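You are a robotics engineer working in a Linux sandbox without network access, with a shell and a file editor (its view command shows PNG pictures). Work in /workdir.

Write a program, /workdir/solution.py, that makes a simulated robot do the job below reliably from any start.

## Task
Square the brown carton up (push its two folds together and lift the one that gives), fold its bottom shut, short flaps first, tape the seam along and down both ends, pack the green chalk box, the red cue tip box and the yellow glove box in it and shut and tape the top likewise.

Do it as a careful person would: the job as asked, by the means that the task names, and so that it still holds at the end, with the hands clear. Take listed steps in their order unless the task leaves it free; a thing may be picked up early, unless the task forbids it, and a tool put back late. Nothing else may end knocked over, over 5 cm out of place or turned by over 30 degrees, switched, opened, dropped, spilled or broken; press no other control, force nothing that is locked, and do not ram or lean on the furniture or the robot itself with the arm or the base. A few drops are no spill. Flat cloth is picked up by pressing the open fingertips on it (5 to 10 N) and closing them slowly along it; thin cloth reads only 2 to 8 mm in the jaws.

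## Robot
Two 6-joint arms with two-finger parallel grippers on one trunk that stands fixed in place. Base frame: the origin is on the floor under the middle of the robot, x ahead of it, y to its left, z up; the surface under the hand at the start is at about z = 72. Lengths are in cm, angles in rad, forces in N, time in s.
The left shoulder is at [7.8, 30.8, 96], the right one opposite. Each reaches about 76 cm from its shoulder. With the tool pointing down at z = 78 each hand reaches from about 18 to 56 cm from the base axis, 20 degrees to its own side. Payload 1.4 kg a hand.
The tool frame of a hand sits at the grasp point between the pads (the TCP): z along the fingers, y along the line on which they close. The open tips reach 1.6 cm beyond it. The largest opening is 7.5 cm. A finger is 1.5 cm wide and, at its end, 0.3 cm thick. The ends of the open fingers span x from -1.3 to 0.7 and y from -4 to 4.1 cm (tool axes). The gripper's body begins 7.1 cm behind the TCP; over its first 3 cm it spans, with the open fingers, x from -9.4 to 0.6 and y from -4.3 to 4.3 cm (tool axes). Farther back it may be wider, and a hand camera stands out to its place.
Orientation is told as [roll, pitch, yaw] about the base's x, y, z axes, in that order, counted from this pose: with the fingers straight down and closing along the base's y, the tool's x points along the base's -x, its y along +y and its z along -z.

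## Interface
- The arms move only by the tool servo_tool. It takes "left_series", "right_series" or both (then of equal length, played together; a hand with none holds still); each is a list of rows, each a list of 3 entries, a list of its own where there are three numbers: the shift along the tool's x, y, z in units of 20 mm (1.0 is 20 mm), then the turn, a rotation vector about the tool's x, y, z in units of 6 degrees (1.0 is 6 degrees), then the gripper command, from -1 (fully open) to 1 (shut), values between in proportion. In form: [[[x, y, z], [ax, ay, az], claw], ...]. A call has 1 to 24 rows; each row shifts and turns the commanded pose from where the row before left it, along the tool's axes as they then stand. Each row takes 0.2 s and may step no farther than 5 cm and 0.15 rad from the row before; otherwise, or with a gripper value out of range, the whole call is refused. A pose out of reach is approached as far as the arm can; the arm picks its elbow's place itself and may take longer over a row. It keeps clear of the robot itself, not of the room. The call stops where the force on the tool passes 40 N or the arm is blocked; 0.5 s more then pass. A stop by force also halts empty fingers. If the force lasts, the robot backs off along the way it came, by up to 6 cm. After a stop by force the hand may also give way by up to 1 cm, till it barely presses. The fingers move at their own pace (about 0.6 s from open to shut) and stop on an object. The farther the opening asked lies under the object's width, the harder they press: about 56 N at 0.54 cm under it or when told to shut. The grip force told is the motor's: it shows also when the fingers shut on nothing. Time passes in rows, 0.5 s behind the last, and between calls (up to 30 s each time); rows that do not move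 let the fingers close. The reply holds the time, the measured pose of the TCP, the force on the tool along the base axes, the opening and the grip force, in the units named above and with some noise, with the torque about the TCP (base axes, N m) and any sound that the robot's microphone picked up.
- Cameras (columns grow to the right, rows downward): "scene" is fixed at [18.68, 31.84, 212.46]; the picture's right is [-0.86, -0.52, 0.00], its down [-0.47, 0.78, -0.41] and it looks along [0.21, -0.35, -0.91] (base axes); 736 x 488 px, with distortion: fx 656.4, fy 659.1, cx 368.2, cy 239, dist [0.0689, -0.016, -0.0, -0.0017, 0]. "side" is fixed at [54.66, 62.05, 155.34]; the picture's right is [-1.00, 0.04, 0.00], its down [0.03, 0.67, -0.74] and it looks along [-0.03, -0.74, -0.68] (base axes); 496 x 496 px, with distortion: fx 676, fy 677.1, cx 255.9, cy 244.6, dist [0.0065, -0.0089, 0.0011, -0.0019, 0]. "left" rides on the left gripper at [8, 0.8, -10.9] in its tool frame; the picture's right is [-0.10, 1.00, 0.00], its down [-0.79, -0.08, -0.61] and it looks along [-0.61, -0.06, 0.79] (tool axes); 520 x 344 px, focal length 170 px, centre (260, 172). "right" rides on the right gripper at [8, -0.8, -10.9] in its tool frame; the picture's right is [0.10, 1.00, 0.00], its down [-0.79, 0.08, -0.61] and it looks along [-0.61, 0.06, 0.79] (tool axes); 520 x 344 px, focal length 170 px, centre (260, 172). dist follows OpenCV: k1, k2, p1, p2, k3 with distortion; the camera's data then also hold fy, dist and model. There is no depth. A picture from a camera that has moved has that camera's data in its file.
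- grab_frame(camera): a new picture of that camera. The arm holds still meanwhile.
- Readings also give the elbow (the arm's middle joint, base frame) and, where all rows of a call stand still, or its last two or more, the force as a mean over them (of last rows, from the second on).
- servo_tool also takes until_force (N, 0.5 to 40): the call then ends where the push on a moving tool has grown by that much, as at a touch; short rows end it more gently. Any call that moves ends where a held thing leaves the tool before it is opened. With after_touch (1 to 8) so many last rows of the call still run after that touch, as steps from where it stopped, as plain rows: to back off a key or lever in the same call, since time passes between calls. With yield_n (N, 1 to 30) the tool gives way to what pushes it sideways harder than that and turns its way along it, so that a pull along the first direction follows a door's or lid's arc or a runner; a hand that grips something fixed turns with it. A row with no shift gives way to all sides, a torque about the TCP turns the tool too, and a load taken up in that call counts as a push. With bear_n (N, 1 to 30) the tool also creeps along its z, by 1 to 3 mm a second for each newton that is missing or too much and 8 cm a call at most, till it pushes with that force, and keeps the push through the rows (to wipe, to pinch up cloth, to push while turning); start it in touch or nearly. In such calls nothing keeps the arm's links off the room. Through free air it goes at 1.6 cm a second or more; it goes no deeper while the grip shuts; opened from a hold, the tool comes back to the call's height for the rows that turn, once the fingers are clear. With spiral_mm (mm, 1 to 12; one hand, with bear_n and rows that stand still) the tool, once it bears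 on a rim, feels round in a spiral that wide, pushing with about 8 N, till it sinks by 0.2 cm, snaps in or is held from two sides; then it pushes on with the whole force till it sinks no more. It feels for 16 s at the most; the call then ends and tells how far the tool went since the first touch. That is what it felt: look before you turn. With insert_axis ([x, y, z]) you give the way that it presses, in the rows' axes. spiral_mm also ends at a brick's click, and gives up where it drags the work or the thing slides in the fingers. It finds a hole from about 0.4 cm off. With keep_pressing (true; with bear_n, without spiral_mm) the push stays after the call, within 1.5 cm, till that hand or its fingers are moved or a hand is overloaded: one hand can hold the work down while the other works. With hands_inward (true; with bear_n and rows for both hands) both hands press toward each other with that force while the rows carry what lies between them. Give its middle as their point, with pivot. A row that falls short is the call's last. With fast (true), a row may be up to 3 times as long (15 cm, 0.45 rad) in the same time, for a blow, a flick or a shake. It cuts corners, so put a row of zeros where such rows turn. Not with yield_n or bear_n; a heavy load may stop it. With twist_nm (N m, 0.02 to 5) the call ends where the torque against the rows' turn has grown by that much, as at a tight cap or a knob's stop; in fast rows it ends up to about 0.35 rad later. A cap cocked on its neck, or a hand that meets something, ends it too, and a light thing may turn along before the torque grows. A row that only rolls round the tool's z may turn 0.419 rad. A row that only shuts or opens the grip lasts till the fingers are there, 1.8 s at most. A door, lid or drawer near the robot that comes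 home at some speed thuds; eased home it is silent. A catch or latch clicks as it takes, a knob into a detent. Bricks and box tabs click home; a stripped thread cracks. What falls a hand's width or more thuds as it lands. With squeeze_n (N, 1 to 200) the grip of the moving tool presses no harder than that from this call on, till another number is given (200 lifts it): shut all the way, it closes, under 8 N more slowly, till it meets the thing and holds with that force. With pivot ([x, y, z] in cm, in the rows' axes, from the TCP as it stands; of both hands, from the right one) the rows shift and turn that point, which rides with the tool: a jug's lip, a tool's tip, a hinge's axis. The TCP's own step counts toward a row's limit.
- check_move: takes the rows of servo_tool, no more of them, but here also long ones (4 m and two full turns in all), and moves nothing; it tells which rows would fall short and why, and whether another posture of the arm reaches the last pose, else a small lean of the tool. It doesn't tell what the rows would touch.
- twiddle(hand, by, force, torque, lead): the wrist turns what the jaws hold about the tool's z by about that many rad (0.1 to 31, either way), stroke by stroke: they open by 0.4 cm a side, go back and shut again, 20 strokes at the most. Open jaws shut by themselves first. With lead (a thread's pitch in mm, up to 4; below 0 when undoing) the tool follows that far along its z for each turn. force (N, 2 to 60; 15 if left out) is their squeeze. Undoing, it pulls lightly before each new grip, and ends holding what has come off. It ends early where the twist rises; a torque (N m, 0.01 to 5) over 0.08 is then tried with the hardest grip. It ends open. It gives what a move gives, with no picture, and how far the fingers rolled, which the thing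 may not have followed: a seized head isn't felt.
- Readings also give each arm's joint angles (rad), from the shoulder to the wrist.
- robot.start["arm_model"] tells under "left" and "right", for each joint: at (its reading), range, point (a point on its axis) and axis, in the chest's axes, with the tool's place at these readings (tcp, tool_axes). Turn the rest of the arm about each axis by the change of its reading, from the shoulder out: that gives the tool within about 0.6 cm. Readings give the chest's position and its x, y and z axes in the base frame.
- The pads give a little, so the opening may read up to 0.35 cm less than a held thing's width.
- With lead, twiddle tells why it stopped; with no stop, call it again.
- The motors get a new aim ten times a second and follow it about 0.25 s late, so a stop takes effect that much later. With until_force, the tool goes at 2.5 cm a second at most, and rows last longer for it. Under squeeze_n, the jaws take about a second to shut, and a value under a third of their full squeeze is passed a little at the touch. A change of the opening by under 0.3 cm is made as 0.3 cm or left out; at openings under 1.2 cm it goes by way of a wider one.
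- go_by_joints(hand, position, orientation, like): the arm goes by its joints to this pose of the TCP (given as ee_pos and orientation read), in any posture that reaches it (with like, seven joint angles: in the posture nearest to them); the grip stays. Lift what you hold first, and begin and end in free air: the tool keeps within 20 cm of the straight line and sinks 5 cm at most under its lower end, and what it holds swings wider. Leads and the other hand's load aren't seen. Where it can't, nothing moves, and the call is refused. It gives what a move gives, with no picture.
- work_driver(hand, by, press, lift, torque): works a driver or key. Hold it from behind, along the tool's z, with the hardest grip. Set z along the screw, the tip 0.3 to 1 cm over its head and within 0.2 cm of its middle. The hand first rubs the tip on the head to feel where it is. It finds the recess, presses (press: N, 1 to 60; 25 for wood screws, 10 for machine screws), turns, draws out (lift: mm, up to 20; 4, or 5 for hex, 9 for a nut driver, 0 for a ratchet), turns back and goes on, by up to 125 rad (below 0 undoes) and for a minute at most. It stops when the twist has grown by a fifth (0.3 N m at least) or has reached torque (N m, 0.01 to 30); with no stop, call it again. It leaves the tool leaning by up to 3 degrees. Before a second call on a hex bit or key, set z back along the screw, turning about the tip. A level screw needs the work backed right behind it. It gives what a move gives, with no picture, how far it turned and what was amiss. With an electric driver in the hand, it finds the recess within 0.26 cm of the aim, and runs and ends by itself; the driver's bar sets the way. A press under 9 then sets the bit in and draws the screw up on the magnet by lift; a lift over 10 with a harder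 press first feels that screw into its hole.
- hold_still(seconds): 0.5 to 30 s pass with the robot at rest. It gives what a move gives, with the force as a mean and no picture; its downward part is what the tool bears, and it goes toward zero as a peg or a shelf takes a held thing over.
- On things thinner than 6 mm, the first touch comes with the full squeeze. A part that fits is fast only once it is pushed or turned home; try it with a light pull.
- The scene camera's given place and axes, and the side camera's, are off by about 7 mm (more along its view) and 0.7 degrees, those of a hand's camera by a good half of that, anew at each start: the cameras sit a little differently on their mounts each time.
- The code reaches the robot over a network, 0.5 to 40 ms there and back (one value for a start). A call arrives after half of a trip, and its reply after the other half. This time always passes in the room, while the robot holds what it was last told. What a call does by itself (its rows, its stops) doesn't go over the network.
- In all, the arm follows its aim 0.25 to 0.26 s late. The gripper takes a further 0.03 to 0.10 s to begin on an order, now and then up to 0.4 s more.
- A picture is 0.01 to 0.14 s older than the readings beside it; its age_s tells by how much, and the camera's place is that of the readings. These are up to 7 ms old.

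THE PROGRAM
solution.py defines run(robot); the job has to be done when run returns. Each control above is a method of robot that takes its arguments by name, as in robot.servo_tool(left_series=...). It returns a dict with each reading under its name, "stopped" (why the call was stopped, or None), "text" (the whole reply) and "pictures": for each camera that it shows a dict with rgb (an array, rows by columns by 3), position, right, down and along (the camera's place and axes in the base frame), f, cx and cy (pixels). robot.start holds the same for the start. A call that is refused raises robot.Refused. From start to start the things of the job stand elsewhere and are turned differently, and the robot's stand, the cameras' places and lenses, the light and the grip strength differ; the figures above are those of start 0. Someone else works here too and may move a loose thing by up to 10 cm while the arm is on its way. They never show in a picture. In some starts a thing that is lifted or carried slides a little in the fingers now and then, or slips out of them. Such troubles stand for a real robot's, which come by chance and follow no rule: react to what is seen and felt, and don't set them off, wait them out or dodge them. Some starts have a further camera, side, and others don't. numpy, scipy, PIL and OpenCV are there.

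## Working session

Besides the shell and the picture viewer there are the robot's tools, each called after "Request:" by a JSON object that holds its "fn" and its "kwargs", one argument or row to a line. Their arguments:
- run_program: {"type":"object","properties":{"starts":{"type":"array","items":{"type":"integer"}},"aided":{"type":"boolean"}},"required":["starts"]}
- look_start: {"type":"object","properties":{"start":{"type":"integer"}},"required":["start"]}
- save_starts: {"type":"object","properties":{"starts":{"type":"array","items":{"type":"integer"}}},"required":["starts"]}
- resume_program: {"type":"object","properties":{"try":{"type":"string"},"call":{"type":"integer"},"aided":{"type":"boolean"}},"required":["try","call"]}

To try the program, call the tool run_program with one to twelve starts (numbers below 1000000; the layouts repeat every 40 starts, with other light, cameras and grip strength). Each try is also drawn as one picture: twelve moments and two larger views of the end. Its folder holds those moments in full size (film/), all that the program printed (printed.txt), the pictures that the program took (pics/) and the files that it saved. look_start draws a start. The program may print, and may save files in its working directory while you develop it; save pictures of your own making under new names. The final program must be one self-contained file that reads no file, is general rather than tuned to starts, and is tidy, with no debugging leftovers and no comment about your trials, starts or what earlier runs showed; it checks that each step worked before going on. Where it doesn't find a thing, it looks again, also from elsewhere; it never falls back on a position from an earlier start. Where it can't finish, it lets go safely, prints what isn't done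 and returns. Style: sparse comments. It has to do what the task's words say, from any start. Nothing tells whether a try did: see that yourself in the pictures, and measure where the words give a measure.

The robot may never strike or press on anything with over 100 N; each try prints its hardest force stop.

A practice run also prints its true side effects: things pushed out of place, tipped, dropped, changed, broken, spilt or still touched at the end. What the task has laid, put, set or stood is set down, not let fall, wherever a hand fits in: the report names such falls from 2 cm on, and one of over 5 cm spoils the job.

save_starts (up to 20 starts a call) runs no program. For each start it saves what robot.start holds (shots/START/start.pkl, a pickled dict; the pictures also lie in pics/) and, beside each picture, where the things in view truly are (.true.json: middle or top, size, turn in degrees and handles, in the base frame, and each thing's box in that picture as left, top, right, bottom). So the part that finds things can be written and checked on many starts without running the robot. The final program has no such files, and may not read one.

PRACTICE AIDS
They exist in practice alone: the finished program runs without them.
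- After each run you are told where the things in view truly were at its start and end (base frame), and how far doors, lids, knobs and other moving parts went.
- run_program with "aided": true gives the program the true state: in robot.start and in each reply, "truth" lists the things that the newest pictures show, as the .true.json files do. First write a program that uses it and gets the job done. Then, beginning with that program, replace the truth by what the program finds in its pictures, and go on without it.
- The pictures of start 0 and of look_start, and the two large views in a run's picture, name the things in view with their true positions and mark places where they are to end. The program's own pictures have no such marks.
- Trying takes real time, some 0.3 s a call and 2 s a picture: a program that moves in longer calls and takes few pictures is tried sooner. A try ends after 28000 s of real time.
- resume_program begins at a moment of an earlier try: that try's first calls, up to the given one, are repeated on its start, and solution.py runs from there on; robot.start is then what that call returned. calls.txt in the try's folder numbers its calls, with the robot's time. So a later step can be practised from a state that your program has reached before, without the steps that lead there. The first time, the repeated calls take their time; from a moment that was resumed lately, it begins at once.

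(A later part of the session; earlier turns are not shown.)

```bash
cd /workdir; wc -l src/*.py; cat /tmp/dry1.txt | cut -c1-220 | head -80; ps aux | grep dry | head
```

```text
   322 src/a_geo.py
   263 src/b_arm.py
   131 src/c_see.py
   181 src/d_fit.py
   156 src/e_things.py
   615 src/f_steps.py
   138 src/g_bench.py
   420 src/h_job.py
  2226 total
0 FAIL standing it up: right hand: no free way t136 pics27 cpu10 dragg:2.5 squar:1.5 overf:3.0 stand:3.0 !right_hand:_no stand:3.0 !right_hand:_no stand:3.0 !right_hand:_no 
1 ok t911 pics165 cpu46 dragg:2.8 squar:1.2 overf:1.8 stand:0.4 shift:3.0 short:1.2 long:2.6 long:2.7 nudgi:3.0 takin:3.0 tapin:1.1 turni:3.0 slidig:3.0 packig:0.9 shift:3.0 slidir:2.8 packir:1.9 slidiy:1.8 slidiy:3.0 pa
2 FAIL folding its bottom shut: the arms have no room for it t208 pics48 cpu8 dragg:3.0 squar:1.9 overf:2.7 stand:1.8 short:-4.2 !the_arms_have_ short:-4.2 !the_arms_have_ short:-4.2 !the_arms_have_ short:-4.2 !the_arms_
3 FAIL taping its bottom: the arms have no room for it t359 pics66 cpu8 squar:0.4 overf:1.2 slidir:2.7 stand:1.4 shift:3.0 short:0.9 long:2.6 long:2.6 nudgi:2.1 takin:3.0 tapin:-1.9 !the_arms_have_ tapin:-1.9 !the_arms_h
4 FAIL taping its bottom: the arms have no room for it t359 pics66 cpu10 dragg:3.0 squar:1.6 overf:2.1 stand:1.7 shift:3.0 short:3.0 long:2.6 long:2.7 nudgi:2.6 takin:2.5 tapin:-1.3 !the_arms_have_ tapin:-1.3 !the_arms_h
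5 FAIL standing it up: it does not get there t303 pics60 cpu45 dragg:3.0 dragg:3.0 squar:0.1 overf:0.1 stand:0.4 shift:2.7 shift:3.0 shift:3.0 shift:3.0 shift:3.0 {'squaring rguard': -0.9}
6 ok t886 pics147 cpu34 dragg:3.0 squar:1.2 overf:1.3 stand:1.2 shift:3.0 short:2.2 long:2.8 long:2.7 nudgi:2.6 takin:3.0 tapin:-1.0 turni:2.8 packig:1.9 packir:1.9 shift:3.0 slidiy:2.6 packiy:0.5 shift:3.0 short:3.0 lon
7 ok t903 pics159 cpu29 slidir:3.0 dragg:3.0 squar:1.7 overf:1.8 stand:1.0 short:3.0 long:2.7 long:2.6 nudgi:3.0 takin:2.3 tapin:-0.1 turni:2.5 slidig:3.0 packig:0.6 shift:3.0 slidir:2.9 packir:1.9 slidiy:2.3 packiy:0.5 
8 FAIL taping its bottom: the arms have no room for it t332 pics66 cpu9 dragg:2.7 squar:1.6 overf:1.1 stand:1.1 shift:2.5 short:3.0 long:2.6 long:2.4 nudgi:0.4 takin:3.0 tapin:-2.3 !the_arms_have_ tapin:-2.3 !the_arms_ha
9 FAIL standing it up: it does not get there t249 pics60 cpu21 slidig:3.0 dragg:3.0 squar:0.7 overf:0.8 stand:1.2 shift:3.0 shift:3.0 shift:3.0 shift:3.0 shift:3.0 {'squaring rguard': -0.1}
10 ok t885 pics147 cpu22 squar:0.4 overf:3.0 stand:2.7 short:2.2 long:2.8 long:2.7 nudgi:3.0 takin:1.4 tapin:0.1 turni:2.7 shift:3.0 slidig:3.0 packig:1.9 packir:1.9 slidiy:3.0 slidiy:3.0 packiy:0.6 shift:2.5 short:2.3 l
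11 ok t877 pics153 cpu17 squar:0.5 overf:2.2 stand:0.7 shift:3.0 short:1.2 long:2.8 long:2.4 nudgi:1.1 takin:1.7 tapin:-0.5 turni:3.0 packig:1.9 slidir:2.9 packir:0.7 shift:2.6 slidiy:2.5 packiy:0.5 shift:3.0 short:2.2 l
12 ok t881 pics153 cpu46 dragg:2.9 squar:0.2 overf:0.6 stand:0.4 shift:3.0 shift:3.0 short:2.2 long:2.8 long:2.7 nudgi:2.6 takin:1.4 tapin:0.2 turni:2.6 packig:0.7 shift:3.0 packir:1.9 slidiy:1.2 packiy:0.5 shift:3.0 sho
13 FAIL taping its bottom: the arms have no room for it t364 pics72 cpu23 dragg:3.0 squar:0.7 overf:0.7 stand:0.9 shift:2.4 short:2.8 long:2.6 long:2.7 hauli:2.4 nudgi:1.4 takin:1.4 tapin:-2.1 !the_arms_have_ tapin:-2.1 
14 FAIL taping its bottom: it does not get there t407 pics99 cpu45 dragg:3.0 dragg:3.0 slidiy:3.0 squar:-0.0 overf:-0.2 stand:-0.4 short:3.0 long:2.7 long:2.6 hauli:2.4 nudgi:0.5 nudgi:0.7 nudgi:1.0 nudgi:2.0 nudgi:2.6 n
15 FAIL packing the green box: it does not get there t1186 pics345 cpu51  shift:2.6 shift:2.6 shift:2.6 shift:2.6 shift:2.6 !it_does_not_ge shift:2.6 shift:2.6 shift:2.6 shift:2.6 shift:2.6 !it_does_not_ge shift:2.6 shif
16 ok t929 pics153 cpu30 dragg:2.6 squar:0.7 overf:2.4 stand:3.0 shift:3.0 shift:2.8 short:1.2 long:2.6 long:2.7 nudgi:2.6 takin:1.6 tapin:-0.3 turni:3.0 shift:3.0 packig:0.8 packir:1.6 shift:3.0 packiy:0.5 shift:3.0 sho
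17 FAIL squaring the carton up: the arms have no room for it t114 pics27 cpu39 dragg:3.0 dragg:3.0 squar:-0.0 overf:-5.8 !the_arms_have_ overf:-5.8 !the_arms_have_ overf:-5.8 !the_arms_have_ 
18 ok t841 pics135 cpu27 dragg:3.0 squar:0.7 overf:1.3 stand:0.8 shift:3.0 short:1.2 long:2.8 long:2.7 takin:0.6 tapin:0.4 turni:3.0 shift:2.9 packig:1.9 packir:1.9 slidiy:1.6 packiy:0.5 shift:2.8 short:2.2 long:2.8 long
19 FAIL taping its bottom: the arms have no room for it t306 pics60 cpu7 squar:1.3 overf:1.8 stand:2.1 shift:3.0 short:3.0 long:2.6 long:2.6 nudgi:2.5 takin:3.0 tapin:-1.9 !the_arms_have_ tapin:-1.9 !the_arms_have_ 
20 FAIL taping its bottom: the arms have no room for it t343 pics72 cpu11 dragg:3.0 squar:1.8 overf:1.9 stand:1.8 shift:3.0 short:2.2 long:2.6 long:2.4 nudgi:0.4 nudgi:3.0 takin:3.0 tapin:-1.2 !the_arms_have_ tapin:-1.2 
21 FAIL taping its bottom: the arms have no room for it t348 pics60 cpu15 dragg:3.0 squar:0.6 overf:1.6 stand:0.7 short:1.2 long:2.6 long:2.6 nudgi:1.4 takin:3.0 tapin:-2.4 !the_arms_have_ tapin:-2.4 !the_arms_have_ 
22 FAIL folding its bottom shut: the arms have no room for it t251 pics66 cpu15 slidig:3.0 slidig:2.4 slidir:2.9 dragg:3.0 squar:1.1 overf:1.2 stand:0.4 short:-3.8 !the_arms_have_ short:-3.8 !the_arms_have_ short:-3.8 !t
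23 ok t891 pics159 cpu39 slidir:3.0 dragg:3.0 squar:1.4 overf:3.0 stand:1.7 short:-0.2 long:2.8 long:2.5 nudgi:3.0 takin:2.5 tapin:-0.3 turni:3.0 shift:2.3 packig:1.2 packir:0.5 shift:3.0 slidiy:1.5 slidiy:2.8 packiy:0.6
24 FAIL folding its bottom shut: the arms have no room for it t223 pics54 cpu9 dragg:3.0 squar:1.7 overf:2.4 stand:1.3 shift:3.0 short:-2.9 !the_arms_have_ short:-2.9 !the_arms_have_ short:-2.9 !the_arms_have_ short:-2.9
25 FAIL taping its bottom: the arms have no room for it t345 pics66 cpu22 slidir:2.6 dragg:3.0 squar:0.6 overf:3.0 stand:1.1 short:3.0 long:2.5 long:2.6 nudgi:2.0 takin:1.8 tapin:-1.4 !the_arms_have_ tapin:-1.4 !the_arms
26 FAIL taping its bottom: the arms have no room for it t332 pics66 cpu12 dragg:3.0 squar:1.4 overf:1.1 stand:1.8 shift:3.0 short:1.2 long:2.6 long:2.4 nudgi:2.6 takin:3.0 tapin:-1.5 !the_arms_have_ tapin:-1.5 !the_arms_
27 FAIL taping its bottom: the arms have no room for it t346 pics66 cpu12 dragg:2.8 squar:1.7 overf:0.9 stand:0.8 shift:3.0 short:3.0 long:2.7 long:2.6 nudgi:1.8 takin:1.3 tapin:-1.7 !the_arms_have_ tapin:-1.7 !the_arms_
28 FAIL taping its bottom: the arms have no room for it t362 pics72 cpu33 dragg:3.0 slidir:3.0 dragg:3.0 squar:0.6 overf:1.7 stand:1.0 short:3.0 long:2.6 long:2.6 nudgi:1.7 takin:3.0 tapin:-1.7 !the_arms_have_ tapin:-1.7
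29 ok t856 pics147 cpu29 slidig:3.0 dragg:3.0 squar:1.5 overf:2.4 stand:2.0 short:0.5 long:2.6 long:2.5 nudgi:2.7 takin:3.0 tapin:-0.9 turni:3.0 packig:1.9 packir:1.9 shift:3.0 slidiy:1.4 packiy:0.4 shift:3.0 short:1.2 l
30 FAIL taping its bottom: the arms have no room for it t355 pics72 cpu25 dragg:3.0 squar:0.6 overf:0.5 stand:0.9 shift:3.0 short:2.7 long:2.6 long:2.7 hauli:2.4 nudgi:0.3 takin:1.6 tapin:-1.9 !the_arms_have_ tapin:-1.9 
31 ok t888 pics153 cpu24 dragg:2.7 squar:1.7 overf:2.0 stand:1.0 shift:2.8 short:3.0 long:2.7 long:2.6 nudgi:0.9 takin:3.0 tapin:-1.1 turni:3.0 packig:1.9 packir:1.9 shift:2.6 slidiy:3.0 packiy:0.5 shift:3.0 short:2.6 lo
32 ok t825 pics141 cpu15 squar:0.3 overf:1.8 stand:0.8 short:1.2 long:2.8 long:2.5 nudgi:2.2 takin:1.4 tapin:-0.1 turni:3.0 shift:2.4 packig:1.4 slidir:3.0 packir:0.7 slidiy:2.7 packiy:0.5 shift:3.0 short:2.1 long:2.6 lo
33 ok t873 pics153 cpu30 slidir:3.0 dragg:3.0 squar:0.9 overf:1.7 stand:0.4 short:3.0 long:2.5 long:2.7 nudgi:2.4 takin:1.7 tapin:-0.8 turni:3.0 packig:1.9 slidir:3.0 shift:3.0 packir:1.4 slidiy:2.8 packiy:0.5 shift:3.0 
34 ok t976 pics177 cpu52 slidig:3.0 slidir:2.4 dragg:3.0 squar:1.6 overf:0.4 stand:0.5 shift:1.7 short:1.2 long:2.6 long:2.7 nudgi:3.0 takin:2.8 tapin:0.8 turni:2.7 slidig:2.8 packig:1.3 shift:3.0 slidir:3.0 packir:1.1 s
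35 FAIL taping its bottom: the arms have no room for it t356 pics72 cpu12 dragg:2.9 squar:1.7 overf:1.2 stand:1.6 shift:3.0 short:3.0 long:2.6 long:2.6 hauli:2.4 nudgi:2.6 takin:2.5 tapin:-3.2 !the_arms_have_ tapin:-3.2 
36 ok t899 pics153 cpu48 dragg:2.7 squar:0.4 overf:0.2 stand:0.2 shift:1.7 short:1.2 long:2.6 long:2.7 nudgi:3.0 takin:3.0 tapin:1.2 turni:2.8 packig:0.4 shift:3.0 slidir:3.0 packir:1.4 slidiy:2.6 packiy:0.5 shift:3.0 sh
37 FAIL folding its bottom shut: the arms have no room for it t204 pics48 cpu6 squar:1.5 overf:2.2 stand:2.2 shift:3.0 short:-3.8 !the_arms_have_ short:-3.8 !the_arms_have_ short:-3.8 !the_arms_have_ short:-3.8 !the_arms
38 FAIL squaring the carton up: the arms have no room for it t108 pics48 cpu46 :-18.7 !the_arms_have_ dragg:-18.7 !the_arms_have_ dragg:-18.7 !the_arms_have_ dragg:-18.7 !the_arms_have_ dragg:-18.7 !the_arms_have_ dragg:
39 FAIL folding its bottom shut: the arms have no room for it t224 pics54 cpu7 dragg:3.0 squar:1.6 overf:2.7 stand:2.6 shift:2.3 short:-4.6 !the_arms_have_ short:-4.6 !the_arms_have_ short:-4.6 !the_arms_have_ short:-4.6
agent    14260  0.0  0.0   4320  2668 ?        S    20:57   0:00 grep dry
```

```bash
cd /workdir; grep -n "^def \|^class " src/f_steps.py
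```

```text
10:def lone(options, ready, act):
14:def better(plans):
18:def dragging(carton, goal, blocks):
43:def near_fold(carton, angle):
48:def strength(h, P, R, push):
53:def squaring(carton, blocks, higher=0, squeeze=32):
120:def on_end_wall(carton, R, angle, gap):
127:def overfolding(carton, blocks):
158:def carry(arms, h, ways):
170:def standing_up(carton, goal, blocks, safe):
207:def shifting(carton, goal, blocks, safe):
245:def bend(arms, h, d, at, first=0, backed=True):
262:def over_end(carton, k, R, aside, angle, opening=7.5, gap=.2):
273:def folding_shorts(carton, blocks):
327:def folding_long(carton, k, blocks):
375:def gun_load(hold):
380:def taping(carton, blocks, hold=HOLD):
436:def taking(gun, blocks):
453:def set_down(arms, h, way, opening):
463:def press_and_drag(arms, h, p, shift):
472:def astray(gun, poses, goal, blocks):
479:def nudging(gun, goal, blocks):
504:def hauling(gun, goal, blocks):
524:def turning_over(carton, blocks):
557:def sliding(box, goal, blocks):
579:def packing(carton, box, blocks, hands=HANDS):
```

```bash
cd /workdir; sed -n 1,330p src/f_steps.py
```

```text
# ---------------------------------------------------------------- opening the carton

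# A step as planned: the least room it leaves, where the hands begin, the action, and the room that a lone hand takes.
Plan = namedtuple('Plan', 'room ready act sweep cost', defaults=(NOTHING, 0))
FREE = Way(force=0 * Z)


def lone(options, ready, act):
    return Plan(options.room[0], ready, act, np.vstack([hulls[0] for hulls in options.hulls]), options.cost[0])


def better(plans):
    return max(plans, key=lambda plan: worth(plan.room) - plan.cost)


def dragging(carton, goal, blocks):
    """Both hands press on the flat carton and draw it toward a pose."""
    options, tracks, shares = {}, {}, np.linspace(0, 1, 5)
    poses = [carton.but(carton.x[:3] + k * (goal[:3] - carton.x[:3])) for k in shares]
    for h, along in (('left', (-8, -3, 2)), ('right', (12, 17, 22))):
        R = cone(-Z, (15, 35, 55), 6)
        i, s, t = combinations(range(len(R)), along, (-3.5, 3.5))
        spots = np.c_[s, t, np.interp(s, [-11, 4], [.8, 1.3])]
        tracks[h] = R[i], [tcp(place(pose.at, pose.axes, spots), R[i], -Z) for pose in poses]
        options[h] = rate(h, [Stage(P + 1.2 * Z, R[i], blocks, 0, -9 * Z) for P in tracks[h][1][::2]],
                          .03 * abs(s - 7.5 + 12 * -SIDE[h]) + R[i, 2, 2] + 1)
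    *picks, spare = pair(options['left'], options['right'], [(k, k) for k in range(3)])
    tracks = {h: (tracks[h][0][i], np.array(tracks[h][1])[:, i]) for h, i in zip(HANDS, picks)}

    def act(arms):
        arms.move(step=1, **{h: Way(P[0] + Z) for h, (_, P) in tracks.items()})
        arms.move(step=.4, **{h: Way(P[0], force=-9 * Z) for h, (_, P) in tracks.items()})
        arms.move(step=.7, **{h: [Way(q, force=-9 * Z + 4.5 * (q - p) / max(norm(q - p), .5)) for p, q in zip(P, P[1:])]
                              for h, (_, P) in tracks.items()})
        arms.move(**{h: [Way(force=-6 * Z), Way(P[-1] + Z, force=0 * Z), Way(P[-1] + 4 * Z)] for h, (_, P) in tracks.items()})
        return poses[-1]

    return Plan(spare, {h: Way(P[0] + 3.5 * Z, R, 0) for h, (R, P) in tracks.items()}, act)


def near_fold(carton, angle):
    e = carton.axes[:, 0]
    return carton.at + 11 * e + .4 * Z + 15 * tilted(e, Z, angle)


def strength(h, P, R, push):
    """How hard a hand can push before its joints lag too far."""
    return MOST_LEAD / norm(spring(h, chain(h, joints(h, P, R)[0]), push + 0 * P), axis=-1)


def squaring(carton, blocks, higher=0, squeeze=32):
    """The fingertips push the two folds together, and the right one lifts the fold that gives.

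    That takes least force with the tips' leading edges level with the creases. So the tips stand on the table, leaning
    as far as puts those edges there, and the right one then stays in the notch that opens at its fold."""
    e, t, _ = carton.axes.T
    L = cone(-Z, (25, 35, 45, 55), 24)
    lead, low, vague = nose(L, e, .8)
    far = carton.at - 11 * e + low[:, None] * Z - lead
    bears = strength('left', far, L, e) + 4
    stop = rate('left', [Stage(far - 1.5 * e + Z, L, blocks), Stage(far - e + Z, L, blocks + carton.but(85, 3).blocks(), 0, 24 * e)],
                8 * np.maximum(abs(low - .33) - .07, 0) + 8 * vague + np.maximum(squeeze - bears, 0) / 3)
    lean, side, roll = combinations((12, 18, 24, 30, 36), np.arange(-40, 41, 10), np.arange(0, 360, 15))
    R = {a: frame(tilted(tilted(-Z, -e, np.interp(a, [20, 60], [1, 0]) * (lean - 12) + 12), t, side), x=tilted(-t, -e, roll))
         for a in (2, 14, 20, 30, 40, 55, 70, 82)}
    lead, over, vague = nose(R[2], -e, 1.3)
    close, edge = carton.at + 26 * e + over[:, None] * Z - lead, apply(np.swapaxes(R[2], 1, 2), lead)
    P = {a: near_fold(carton, a) - .2 * Z * (a > 25) - apply(R[a], edge) for a in R}
    pushes = strength('right', P[14], R[14], -e)
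    lift = rate('right', [Stage(close + 1.5 * e + .8 * Z, R[2], blocks), Stage(P[14], R[14], blocks, 0, -28 * e)]
                + [Stage(P[a], R[a], blocks) for a in (40, 82)],
                8 * vague + 4 * np.maximum(abs(over - .85) - .07, 0) + abs(side) / 100 + np.maximum(squeeze - pushes, 0) / 3)
    i, j, spare = pair(stop, lift, [(0, 0)] + [(1, k) for k in range(4)])
    first, folds, squeeze = {'left': L[i], 'right': R[2][j]}, {'left': far[i], 'right': close[j]}, min(squeeze, bears[i], pushes[j])
    feet = {h: folds[h] + 1.6 * SIDE[h] * e for h in HANDS}
    hover = {'left': max(.55 - low[i], .1), 'right': max(.9 + higher - over[j], 0)}

    def act(arms):
        def given():
            tips = [p + Q @ (first[h].T @ (carton.at + s * e - folds[h])) for h, s in (('left', -11), ('right', 26))
                    for p, Q in [arms.pose(h)]]
            return 37 - norm(tips[0] - tips[1])

        def arc(*stations):
            pushes = [f * unit(carton.at - 11 * e - near_fold(carton, a)) for a, f in stations]
            arms.move(step=1, left=[Way(force=-.9 * (push @ e) * e - 4 * Z) for push in pushes],
                      right=[Way(P[a][j] + error['right'], R[a][j], force=push) for (a, _), push in zip(stations, pushes)])

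        arms.move(step=1, **{h: Way(p + 1.6 * Z) for h, p in feet.items()})
        arms.move(step=.3, **{h: Way(p - .5 * Z, force=-2 * Z) for h, p in feet.items()})
        error = {h: (arms.pose(h)[0] - p + .1 * Z) * Z for h, p in feet.items()}
        if max(abs(error[h][2]) for h in HANDS) > 1.2:
            raise Trouble('a fingertip has not come down on the table')
        start = {h: folds[h] + error[h] + hover[h] * Z for h in HANDS}
        arms.move(step=.4, **{h: [Way(start[h] + 1.6 * SIDE[h] * e + .1 * Z, force=0 * Z), Way(start[h])] for h in HANDS})
        arms.move(left=[Way(force=6 * e), Way(), Way(force=12 * e)],
                  right=[Way(force=-7 * e), Way(force=-7 * e - 4 * Z * (hover['right'] < .2)), Way(force=-14 * e)])
        before = given()
        if before > 3.5:
            raise Trouble('a fingertip has slipped over its fold')
        arms.move(step=.5, left=[Way(), Way(force=(squeeze - 4) * e)],
                  right=[Way(start['right'] + 1.5 * Z), Way(start['right'] + 3 * Z, force=-squeeze * (e + .08 * Z))])
        arms.move(rows=16, left=Way(force=(squeeze - 4) * e - 8 * Z), right=Way())
        arc((20, 22), (30, 15), (40, 12))
        if not .8 < given() - before < 6:
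            arms.move(step=1, left=[Way(), FREE], right=[Way(start['right'] + .5 * Z, first['right'], force=-10 * e), FREE])
            raise Trouble('the folds do not give')
        arc((55, 9), (70, 7), (82, 5))
        arms.wait(3)
        arc((70, 2), (55, 1), (40, 0))
        arms.move(left=Way(feet['left'] + 3 * Z, force=0 * Z), right=Way(P[30][j] + 3.5 * e, R[40][j]))
        return carton.but(30, 3)

    cost = stop.cost[stop.index == i][0] + lift.cost[lift.index == j][0]
    return Plan(min(spare, max(2.2 - .6 * cost, -1)), {h: Way(feet[h] + 4 * Z, first[h], 0) for h in HANDS}, act)


def on_end_wall(carton, R, angle, gap):
    """The TCP for a finger that leans on the near end wall, or on the fold above it while the wall overhangs."""
    e = carton.axes[:, 0]
    finger = np.maximum(angle, np.arctan2(-R[..., 2, 2], -R[..., 2] @ e) / DEG)
    return tcp(near_fold(carton, angle) - 1.8 * tilted(e, Z, finger) + gap * tilted(-Z, e, finger), R)


def overfolding(carton, blocks):
    """The left hand pins a flap while the right one pushes the walls past square, so that they stay square."""
    (e, t, _), rest = carton.axes.T, min(carton.x[3], 80)
    L, off = near(frame(t - Z, x=e), 32)
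    i, along = combinations(range(len(L)), (-2, 1, 4))
    L, pins = L[i], tcp(carton.at + along[:, None] * e - 11.2 * t + .4 * Z, L[i], -Z)
    walls = blocks + carton.but(rest, 3).blocks()
    pin = rate('left', [Stage(pins + 1.2 * Z - 5 * L[..., 2], L, walls),
                        Stage(pins + 1.2 * Z, L, walls + carton.but(137, 3).blocks(), 0, -10 * Z)], off[i] + abs(along - 1) / 15)
    lean, side, roll = combinations((9, 20, 30), np.arange(-30, 31, 10), (-15, 0, 15, 30, 45))
    R = frame(tilted(tilted(-Z, -e, lean), t, side), x=tilted(-t, -e, roll))
    push = rate('right', [Stage(on_end_wall(carton, R, a, gap), R, blocks + carton.but(a, 3).blocks())
                          for a, gap in ((rest, 3), (90, 2), (112, 2), (135, 2))], lean / 60 + abs(side) / 50 + abs(roll) / 90)
    i, j, spare = pair(pin, push, [(0, 0)] + [(1, k) for k in range(4)])
    L, pin, R = L[i], pins[i], R[j]

    def arc(angles, force):
        return [Way(on_end_wall(carton, R, a, .5), force=force * tilted(Z, -e, max(a, 90))) for a in angles]

    def act(arms):
        arms.move(step=1.2, left=Way(pin + Z), right=Way(on_end_wall(carton, R, rest, 1)))
        arms.move(step=.4, left=Way(pin, force=-10 * Z))
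        arms.move(step=1.2, right=arc(np.linspace(rest + 5, 135, 12), 3))
        arms.wait(6)
        arms.move(step=1.5, right=arc(range(125, 74, -10), 0) + [Way(on_end_wall(carton, R, 75, 3) + 2 * Z)])
        arms.move(left=[Way(pin + Z, force=0 * Z), Way(pin + Z - 5 * L[:, 2])])
        return carton.but(87, 3)

    return Plan(spare, {'left': Way(pin + Z - 5 * L[:, 2], L, 0), 'right': Way(on_end_wall(carton, R, rest, 3), R, 0)}, act)


def carry(arms, h, ways):
    """Pinch a flap at the first way, take it through the others and let go."""
    arms.move(step=1.5, **{h: ways[0]})
    arms.grip(h, 0, 25)
    if arms.width(h) > 1.5:
        raise Trouble('the fingers have not closed on the flap')
    arms.move(step=1, swing=.06, **{h: ways[1:-2]})
    arms.move(step=.5, swing=.05, **{h: ways[-2:]})
    arms.grip(h, 3.5)
    arms.withdraw(h)


def standing_up(carton, goal, blocks, safe):
    """One hand takes an end flap, tips the carton up, bottom uppermost, and drags it square toward the goal."""
    (e, t, _), middle, plans = carton.axes.T, carton.at + 7.7 * Z, []
    corners = SIGNS[:, 1:] * [11.4, 12.55, 7.7] @ carton.axes.T
    edges = np.vstack([(corners + corners[np.arange(8) ^ k]) / 2 for k in (0, 1, 2, 4)])
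    for h in HANDS:
        g, whole = SIDE[h], wrap(goal[2] - carton.x[2], 180)
        yaws = np.unique(np.r_[whole * np.linspace(0, 1, 6), (whole - 180 * np.sign(whole)) * np.linspace(0, 1, 6)])
        lean, flip, yaw, share, aside = combinations((30, 45, 60), (1, -1), yaws, (1, .5, 0), (0, -4, 4))
        R = frame(tilted(-Z, t, lean), y=flip[:, None] * e)
        pinch = g * 11 * e + 7 / np.tan(carton.x[3] * DEG) * e - 9.6 * t - .7 * Z
        end = carton.at + share[:, None] * (vec(*goal[:2], TABLE) - carton.at) + aside[:, None] * t
        drag = g * np.cross(heading(carton.x[2] + yaw), Z)

        def pose(angle, at, up):
            Q = turn(Z, yaw * np.clip((angle - 40) / 50, 0, 1)) @ turn(-e, angle)
            return at + (12.55 * np.sin(angle * DEG) + 7.7 * np.cos(angle * DEG) + up) * Z, Q

        poses = [pose(a, carton.at + (end - 4 * drag - carton.at) * a / 90, max(a - 78, 0) / 8) for a in range(0, 91, 10)]
        poses += [pose(90, end - 4 * drag, 0), pose(90, end + 2 * drag, 0)]
        P, Rs = [m + Q @ pinch for m, Q in poses], [Q @ R for _, Q in poses]
        swept = np.concatenate([place(m, Q, edges) for m, Q in poses[2::2] + poses[-1:]], 1)
        cost = (norm(end[:, :2] - goal[:2], axis=1) / 2 + abs(wrap(yaw - whole, 180)) / 8 + abs(lean - 45) / 30
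                + 30 * np.maximum(1 - distance(swept, blocks[1:]).min(1), 0) + 30 * np.maximum(-safe(swept[:, -len(edges):]), 0))
        options = rate(h, [Stage(P[0] - 7 * R[..., 2], R, blocks + carton.blocks(), 5)]
                       + [Stage(P[k], Rs[k], blocks) for k in (0, 3, 6, 9, 10, 11)], cost, 1)
        i = options.index[0]
        ways = [Way(p[i], Q[i]) for p, Q in zip(P, Rs)]

        def act(arms, h=h, ways=ways, x=(*end[i, :2], carton.x[2] + yaw[i])):
            carry(arms, h, ways)
            return Standing([*x, 0, 0, 0, 0, 0])

        plans.append(lone(options, {h: Way(ways[0].p - 7 * R[i, :, 2], R[i], 5)}, act))
    return better(plans)


def shifting(carton, goal, blocks, safe):
    """One hand takes a standing flap and drags the carton toward the goal, at last in the way that squares it."""
    plans, whole, goal = [], wrap(goal[2] - carton.x[2], 180), vec(*goal[:2], TABLE)
    flaps = [k for k in range(4) if abs(carton.x[4 + k]) < 25]
    squares = 0 if carton.upright or carton.x[4:6].min() > 30 else -1 if carton.x[3] > 5 else 1
    for h in HANDS:
        for k in flaps:
            d = carton.side(k)[0]
            lean, flip, share, turned = combinations(np.arange(-60, 61, 15), (1, -1), (1, .6, .3, 0), np.linspace(0, 1, 5))
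            R = frame(tilted(-Z, np.cross(d, Z), lean), y=flip[:, None] * d)
            pinch = tcp(carton.on_flap(k, carton.x[4 + k], 4.5, .1)[0], R) - carton.at
            end, yaw = carton.at + share[:, None] * (goal - carton.at), whole * turned
            drag = turn(Z, yaw) @ np.cross(d, Z) * squares * (1.5 if k < 2 else -1)
            poses = [(carton.at + (end - 4 * drag - carton.at) * u, turn(Z, yaw * u)) for u in np.linspace(0, 1, 5)]
            poses += [(end + u * drag, turn(Z, yaw)) for u in (0, 1.5)]
            P, Rs = [m + apply(Q, pinch) for m, Q in poses], [Q @ R for _, Q in poses]
            swept = np.stack([place(m, Q, carton.outline() - carton.at) for m, Q in poses[1:]], 1)
            least = min(1, distance(carton.outline(), blocks[1:]).min() - .2)
            cost = (norm(end - goal, axis=1) / 2 + abs(yaw - whole) / 8 + abs(lean) / 60 + 2 * abs(squares) * (k < 2)
                    + 30 * np.maximum(least - distance(swept, blocks[1:]).min((1, 2)), 0) + 30 * np.maximum(-safe(swept[:, -1]), 0))
            others = blocks + [b for n, b in enumerate(carton.blocks()) if n != 4 + k]
            options = rate(h, [Stage(P[0] - 5 * R[..., 2], R, others, 4.5), Stage(P[0], R, others, 4.5)]
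                           + [Stage(P[n], Rs[n], blocks) for n in (2, 4, 6)], cost, 1)
            i = options.index[0]
            ways = [Way(p[i], Q[i]) for p, Q in zip(P, Rs)]

            def act(arms, h=h, ways=ways, x=(*end[i, :2], carton.x[2] + yaw[i])):
                carry(arms, h, ways)
                return carton.but(x)

            plans.append(lone(options, {h: Way(ways[0].p - 5 * R[i, :, 2], R[i], 4.5)}, act))
    if not plans:
        raise Trouble('no flap stands up to drag the carton by')
    return better(plans)


# ---------------------------------------------------------------- folding and taping

def bend(arms, h, d, at, first=0, backed=True):
    """Push a flap in along its arc, as hard as its crease asks for; the other hand bears against that."""
    force = 4
    for angle in np.linspace(first, 90, 2 + int(85 - first) // 15)[1:]:
        way, face, along = at(angle), tilted(d, Z, angle), tilted(Z, -d, angle)
        push = -face if way.force is None else way.force
        for _ in range(4):
            arms.move(step=.7, **{h: way._replace(force=force * push), OTHER[h]: Way(force=-force * backed * (push @ d) * d)})
            off, before = arms.pose(h)[0] - arms.goal(h)[0], force
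            lag = 5.5 * np.arctan2(-off @ push, 5.5 + off @ along)
            force = np.clip(force + .8 * lag / arms.give(h, unit(push)) / (push @ push), 1, 12)
            if lag < .8 or force < before + 1:
                break
        if lag > (1 if angle > 70 else 1.8) or norm(off) > 3.5:
            raise Trouble('a flap does not go down')


def over_end(carton, k, R, aside, angle, opening=7.5, gap=.2):
    """The TCP for the inner finger to push short flap k; past 90 degrees the jaws straddle the end wall."""
    d, crease = carton.side(k)
    y = R[..., 1] * np.sign(R[..., 1] @ d)[..., None]
    aside = np.cross(d, Z) * np.asarray(aside)[..., None]
    if angle > 90:
        return tcp(crease + (.4 + gap) * d - 3.5 * Z + aside - y * opening / 2 + y * Z * opening, R)
    point = carton.on_flap(k, angle, np.interp(angle, [0, 90], [6, 5.3]), gap + .4)[0]
    return tcp(point + aside + y * (opening / 2 + .3 * np.cos(angle * DEG)), R)


def folding_shorts(carton, blocks):
    """Each hand folds a short flap in, and then both clamp them far past flat, so that they stay down.

    The right hand steadies the carton for the first flap, and that flap, held between the walls, keeps it square."""
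    options, found, end = {}, {}, {'left': 0, 'right': 1}
    walls, steady = blocks + carton.blocks()[6:8], carton.x[5] < 12
    for h, k in end.items():
        d = carton.side(k)[0]
        side, lean, flip, aside = combinations(np.arange(-40, 41, 5), (0, 8, 16), (1, -1), range(-3, 4))
        square = turn(d, side) @ frame(-Z, y=flip[:, None] * d)
        R = turn(np.cross(Z, d), lean) @ square
        pinch = tcp(carton.on_flap(k, 0, 4.5, .2)[0], square)
        stages = [Stage(over_end(carton, k, R, aside, *at), R, walls, 7.5)
                  for at in ((0, 7.5, 2.5), (45, 7.5, 1), (90, 7.5, .5), (150, 2.6, 0))]
        if h == 'right':
            stages += [Stage(pinch - back * square[..., 2], square, walls, 4) for back in (0, 5)]
        options[h], found[h] = rate(h, stages, (lean + 12 * abs(aside)) / 50 + abs(side) / 80), (R, aside, square, pinch)
    *picks, spare = pair(options['left'], options['right'], [(0, 5), (2, 4), (3, 4), (3, 0), (3, 2), (3, 3), (2, 2)])
    found = {h: [column[i] for column in found[h]] for h, i in zip(HANDS, picks)}
    square, pinch = found['right'][2:]

    def at(h, angle, opening=7.5, gap=.2, up=0):
        R, aside = found[h][:2]
        return Way(over_end(carton, end[h], R, aside, angle, opening, gap) + up * Z, R, opening)

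    def push(arms, h, backed):
        arms.move(step=1.2, **{h: at(h, 0, gap=.8)})
        carton.x[4 + end[h]] = 30
        bend(arms, h, carton.side(end[h])[0], lambda angle: at(h, angle), 0, backed)
        arms.move(step=.6, **{h: [at(h, 110, 7.5, 1.8, 1.5)._replace(force=-5 * Z), at(h, 110, 6.2, .2, 1.2)]})
        if (arms.pose(h)[0] - arms.goal(h)[0])[2] > 1.5:
            raise Trouble('the fingers do not get over an end wall')

    def act(arms):
        if steady:
            arms.move(step=1.2, right=Way(pinch))
            arms.grip('right', 0, 30)
        push(arms, 'left', steady)
        if steady:
            arms.grip('right', 4)
            wait = at('right', 0, gap=2.5)
            arms.move(right=[Way(pinch - 5 * square[:, 2]), wait._replace(p=wait.p - 3 * wait.R[:, 2]), wait])
        push(arms, 'right', True)
        arms.move(step=.6, **{h: at(h, 125, 5.6, .2)._replace(force=-3 * Z) for h in HANDS})
        arms.move(rows=6, **{h: at(h, 150, 2.6, 0)._replace(force=0 * Z) for h in HANDS})
        arms.wait(6)
        arms.move(rows=4, **{h: at(h, 125, 6, 1) for h in HANDS})
        arms.move(step=1, **{h: [at(h, 90), at(h, 90, up=4)] for h in HANDS})
        return carton.but([92, 92], 4)

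    return Plan(spare, {'left': at('left', 0, gap=2.5), 'right': Way(pinch - 5 * square[:, 2], square, 4) if steady
                        else at('right', 0, gap=2.5)}, act)


def folding_long(carton, k, blocks):
    """One hand folds a long flap down and holds it there; the other one backs the opposite wall.

    The finger leans over the flap's edge and so bears down on it, since a level push would tip the carton."""
```

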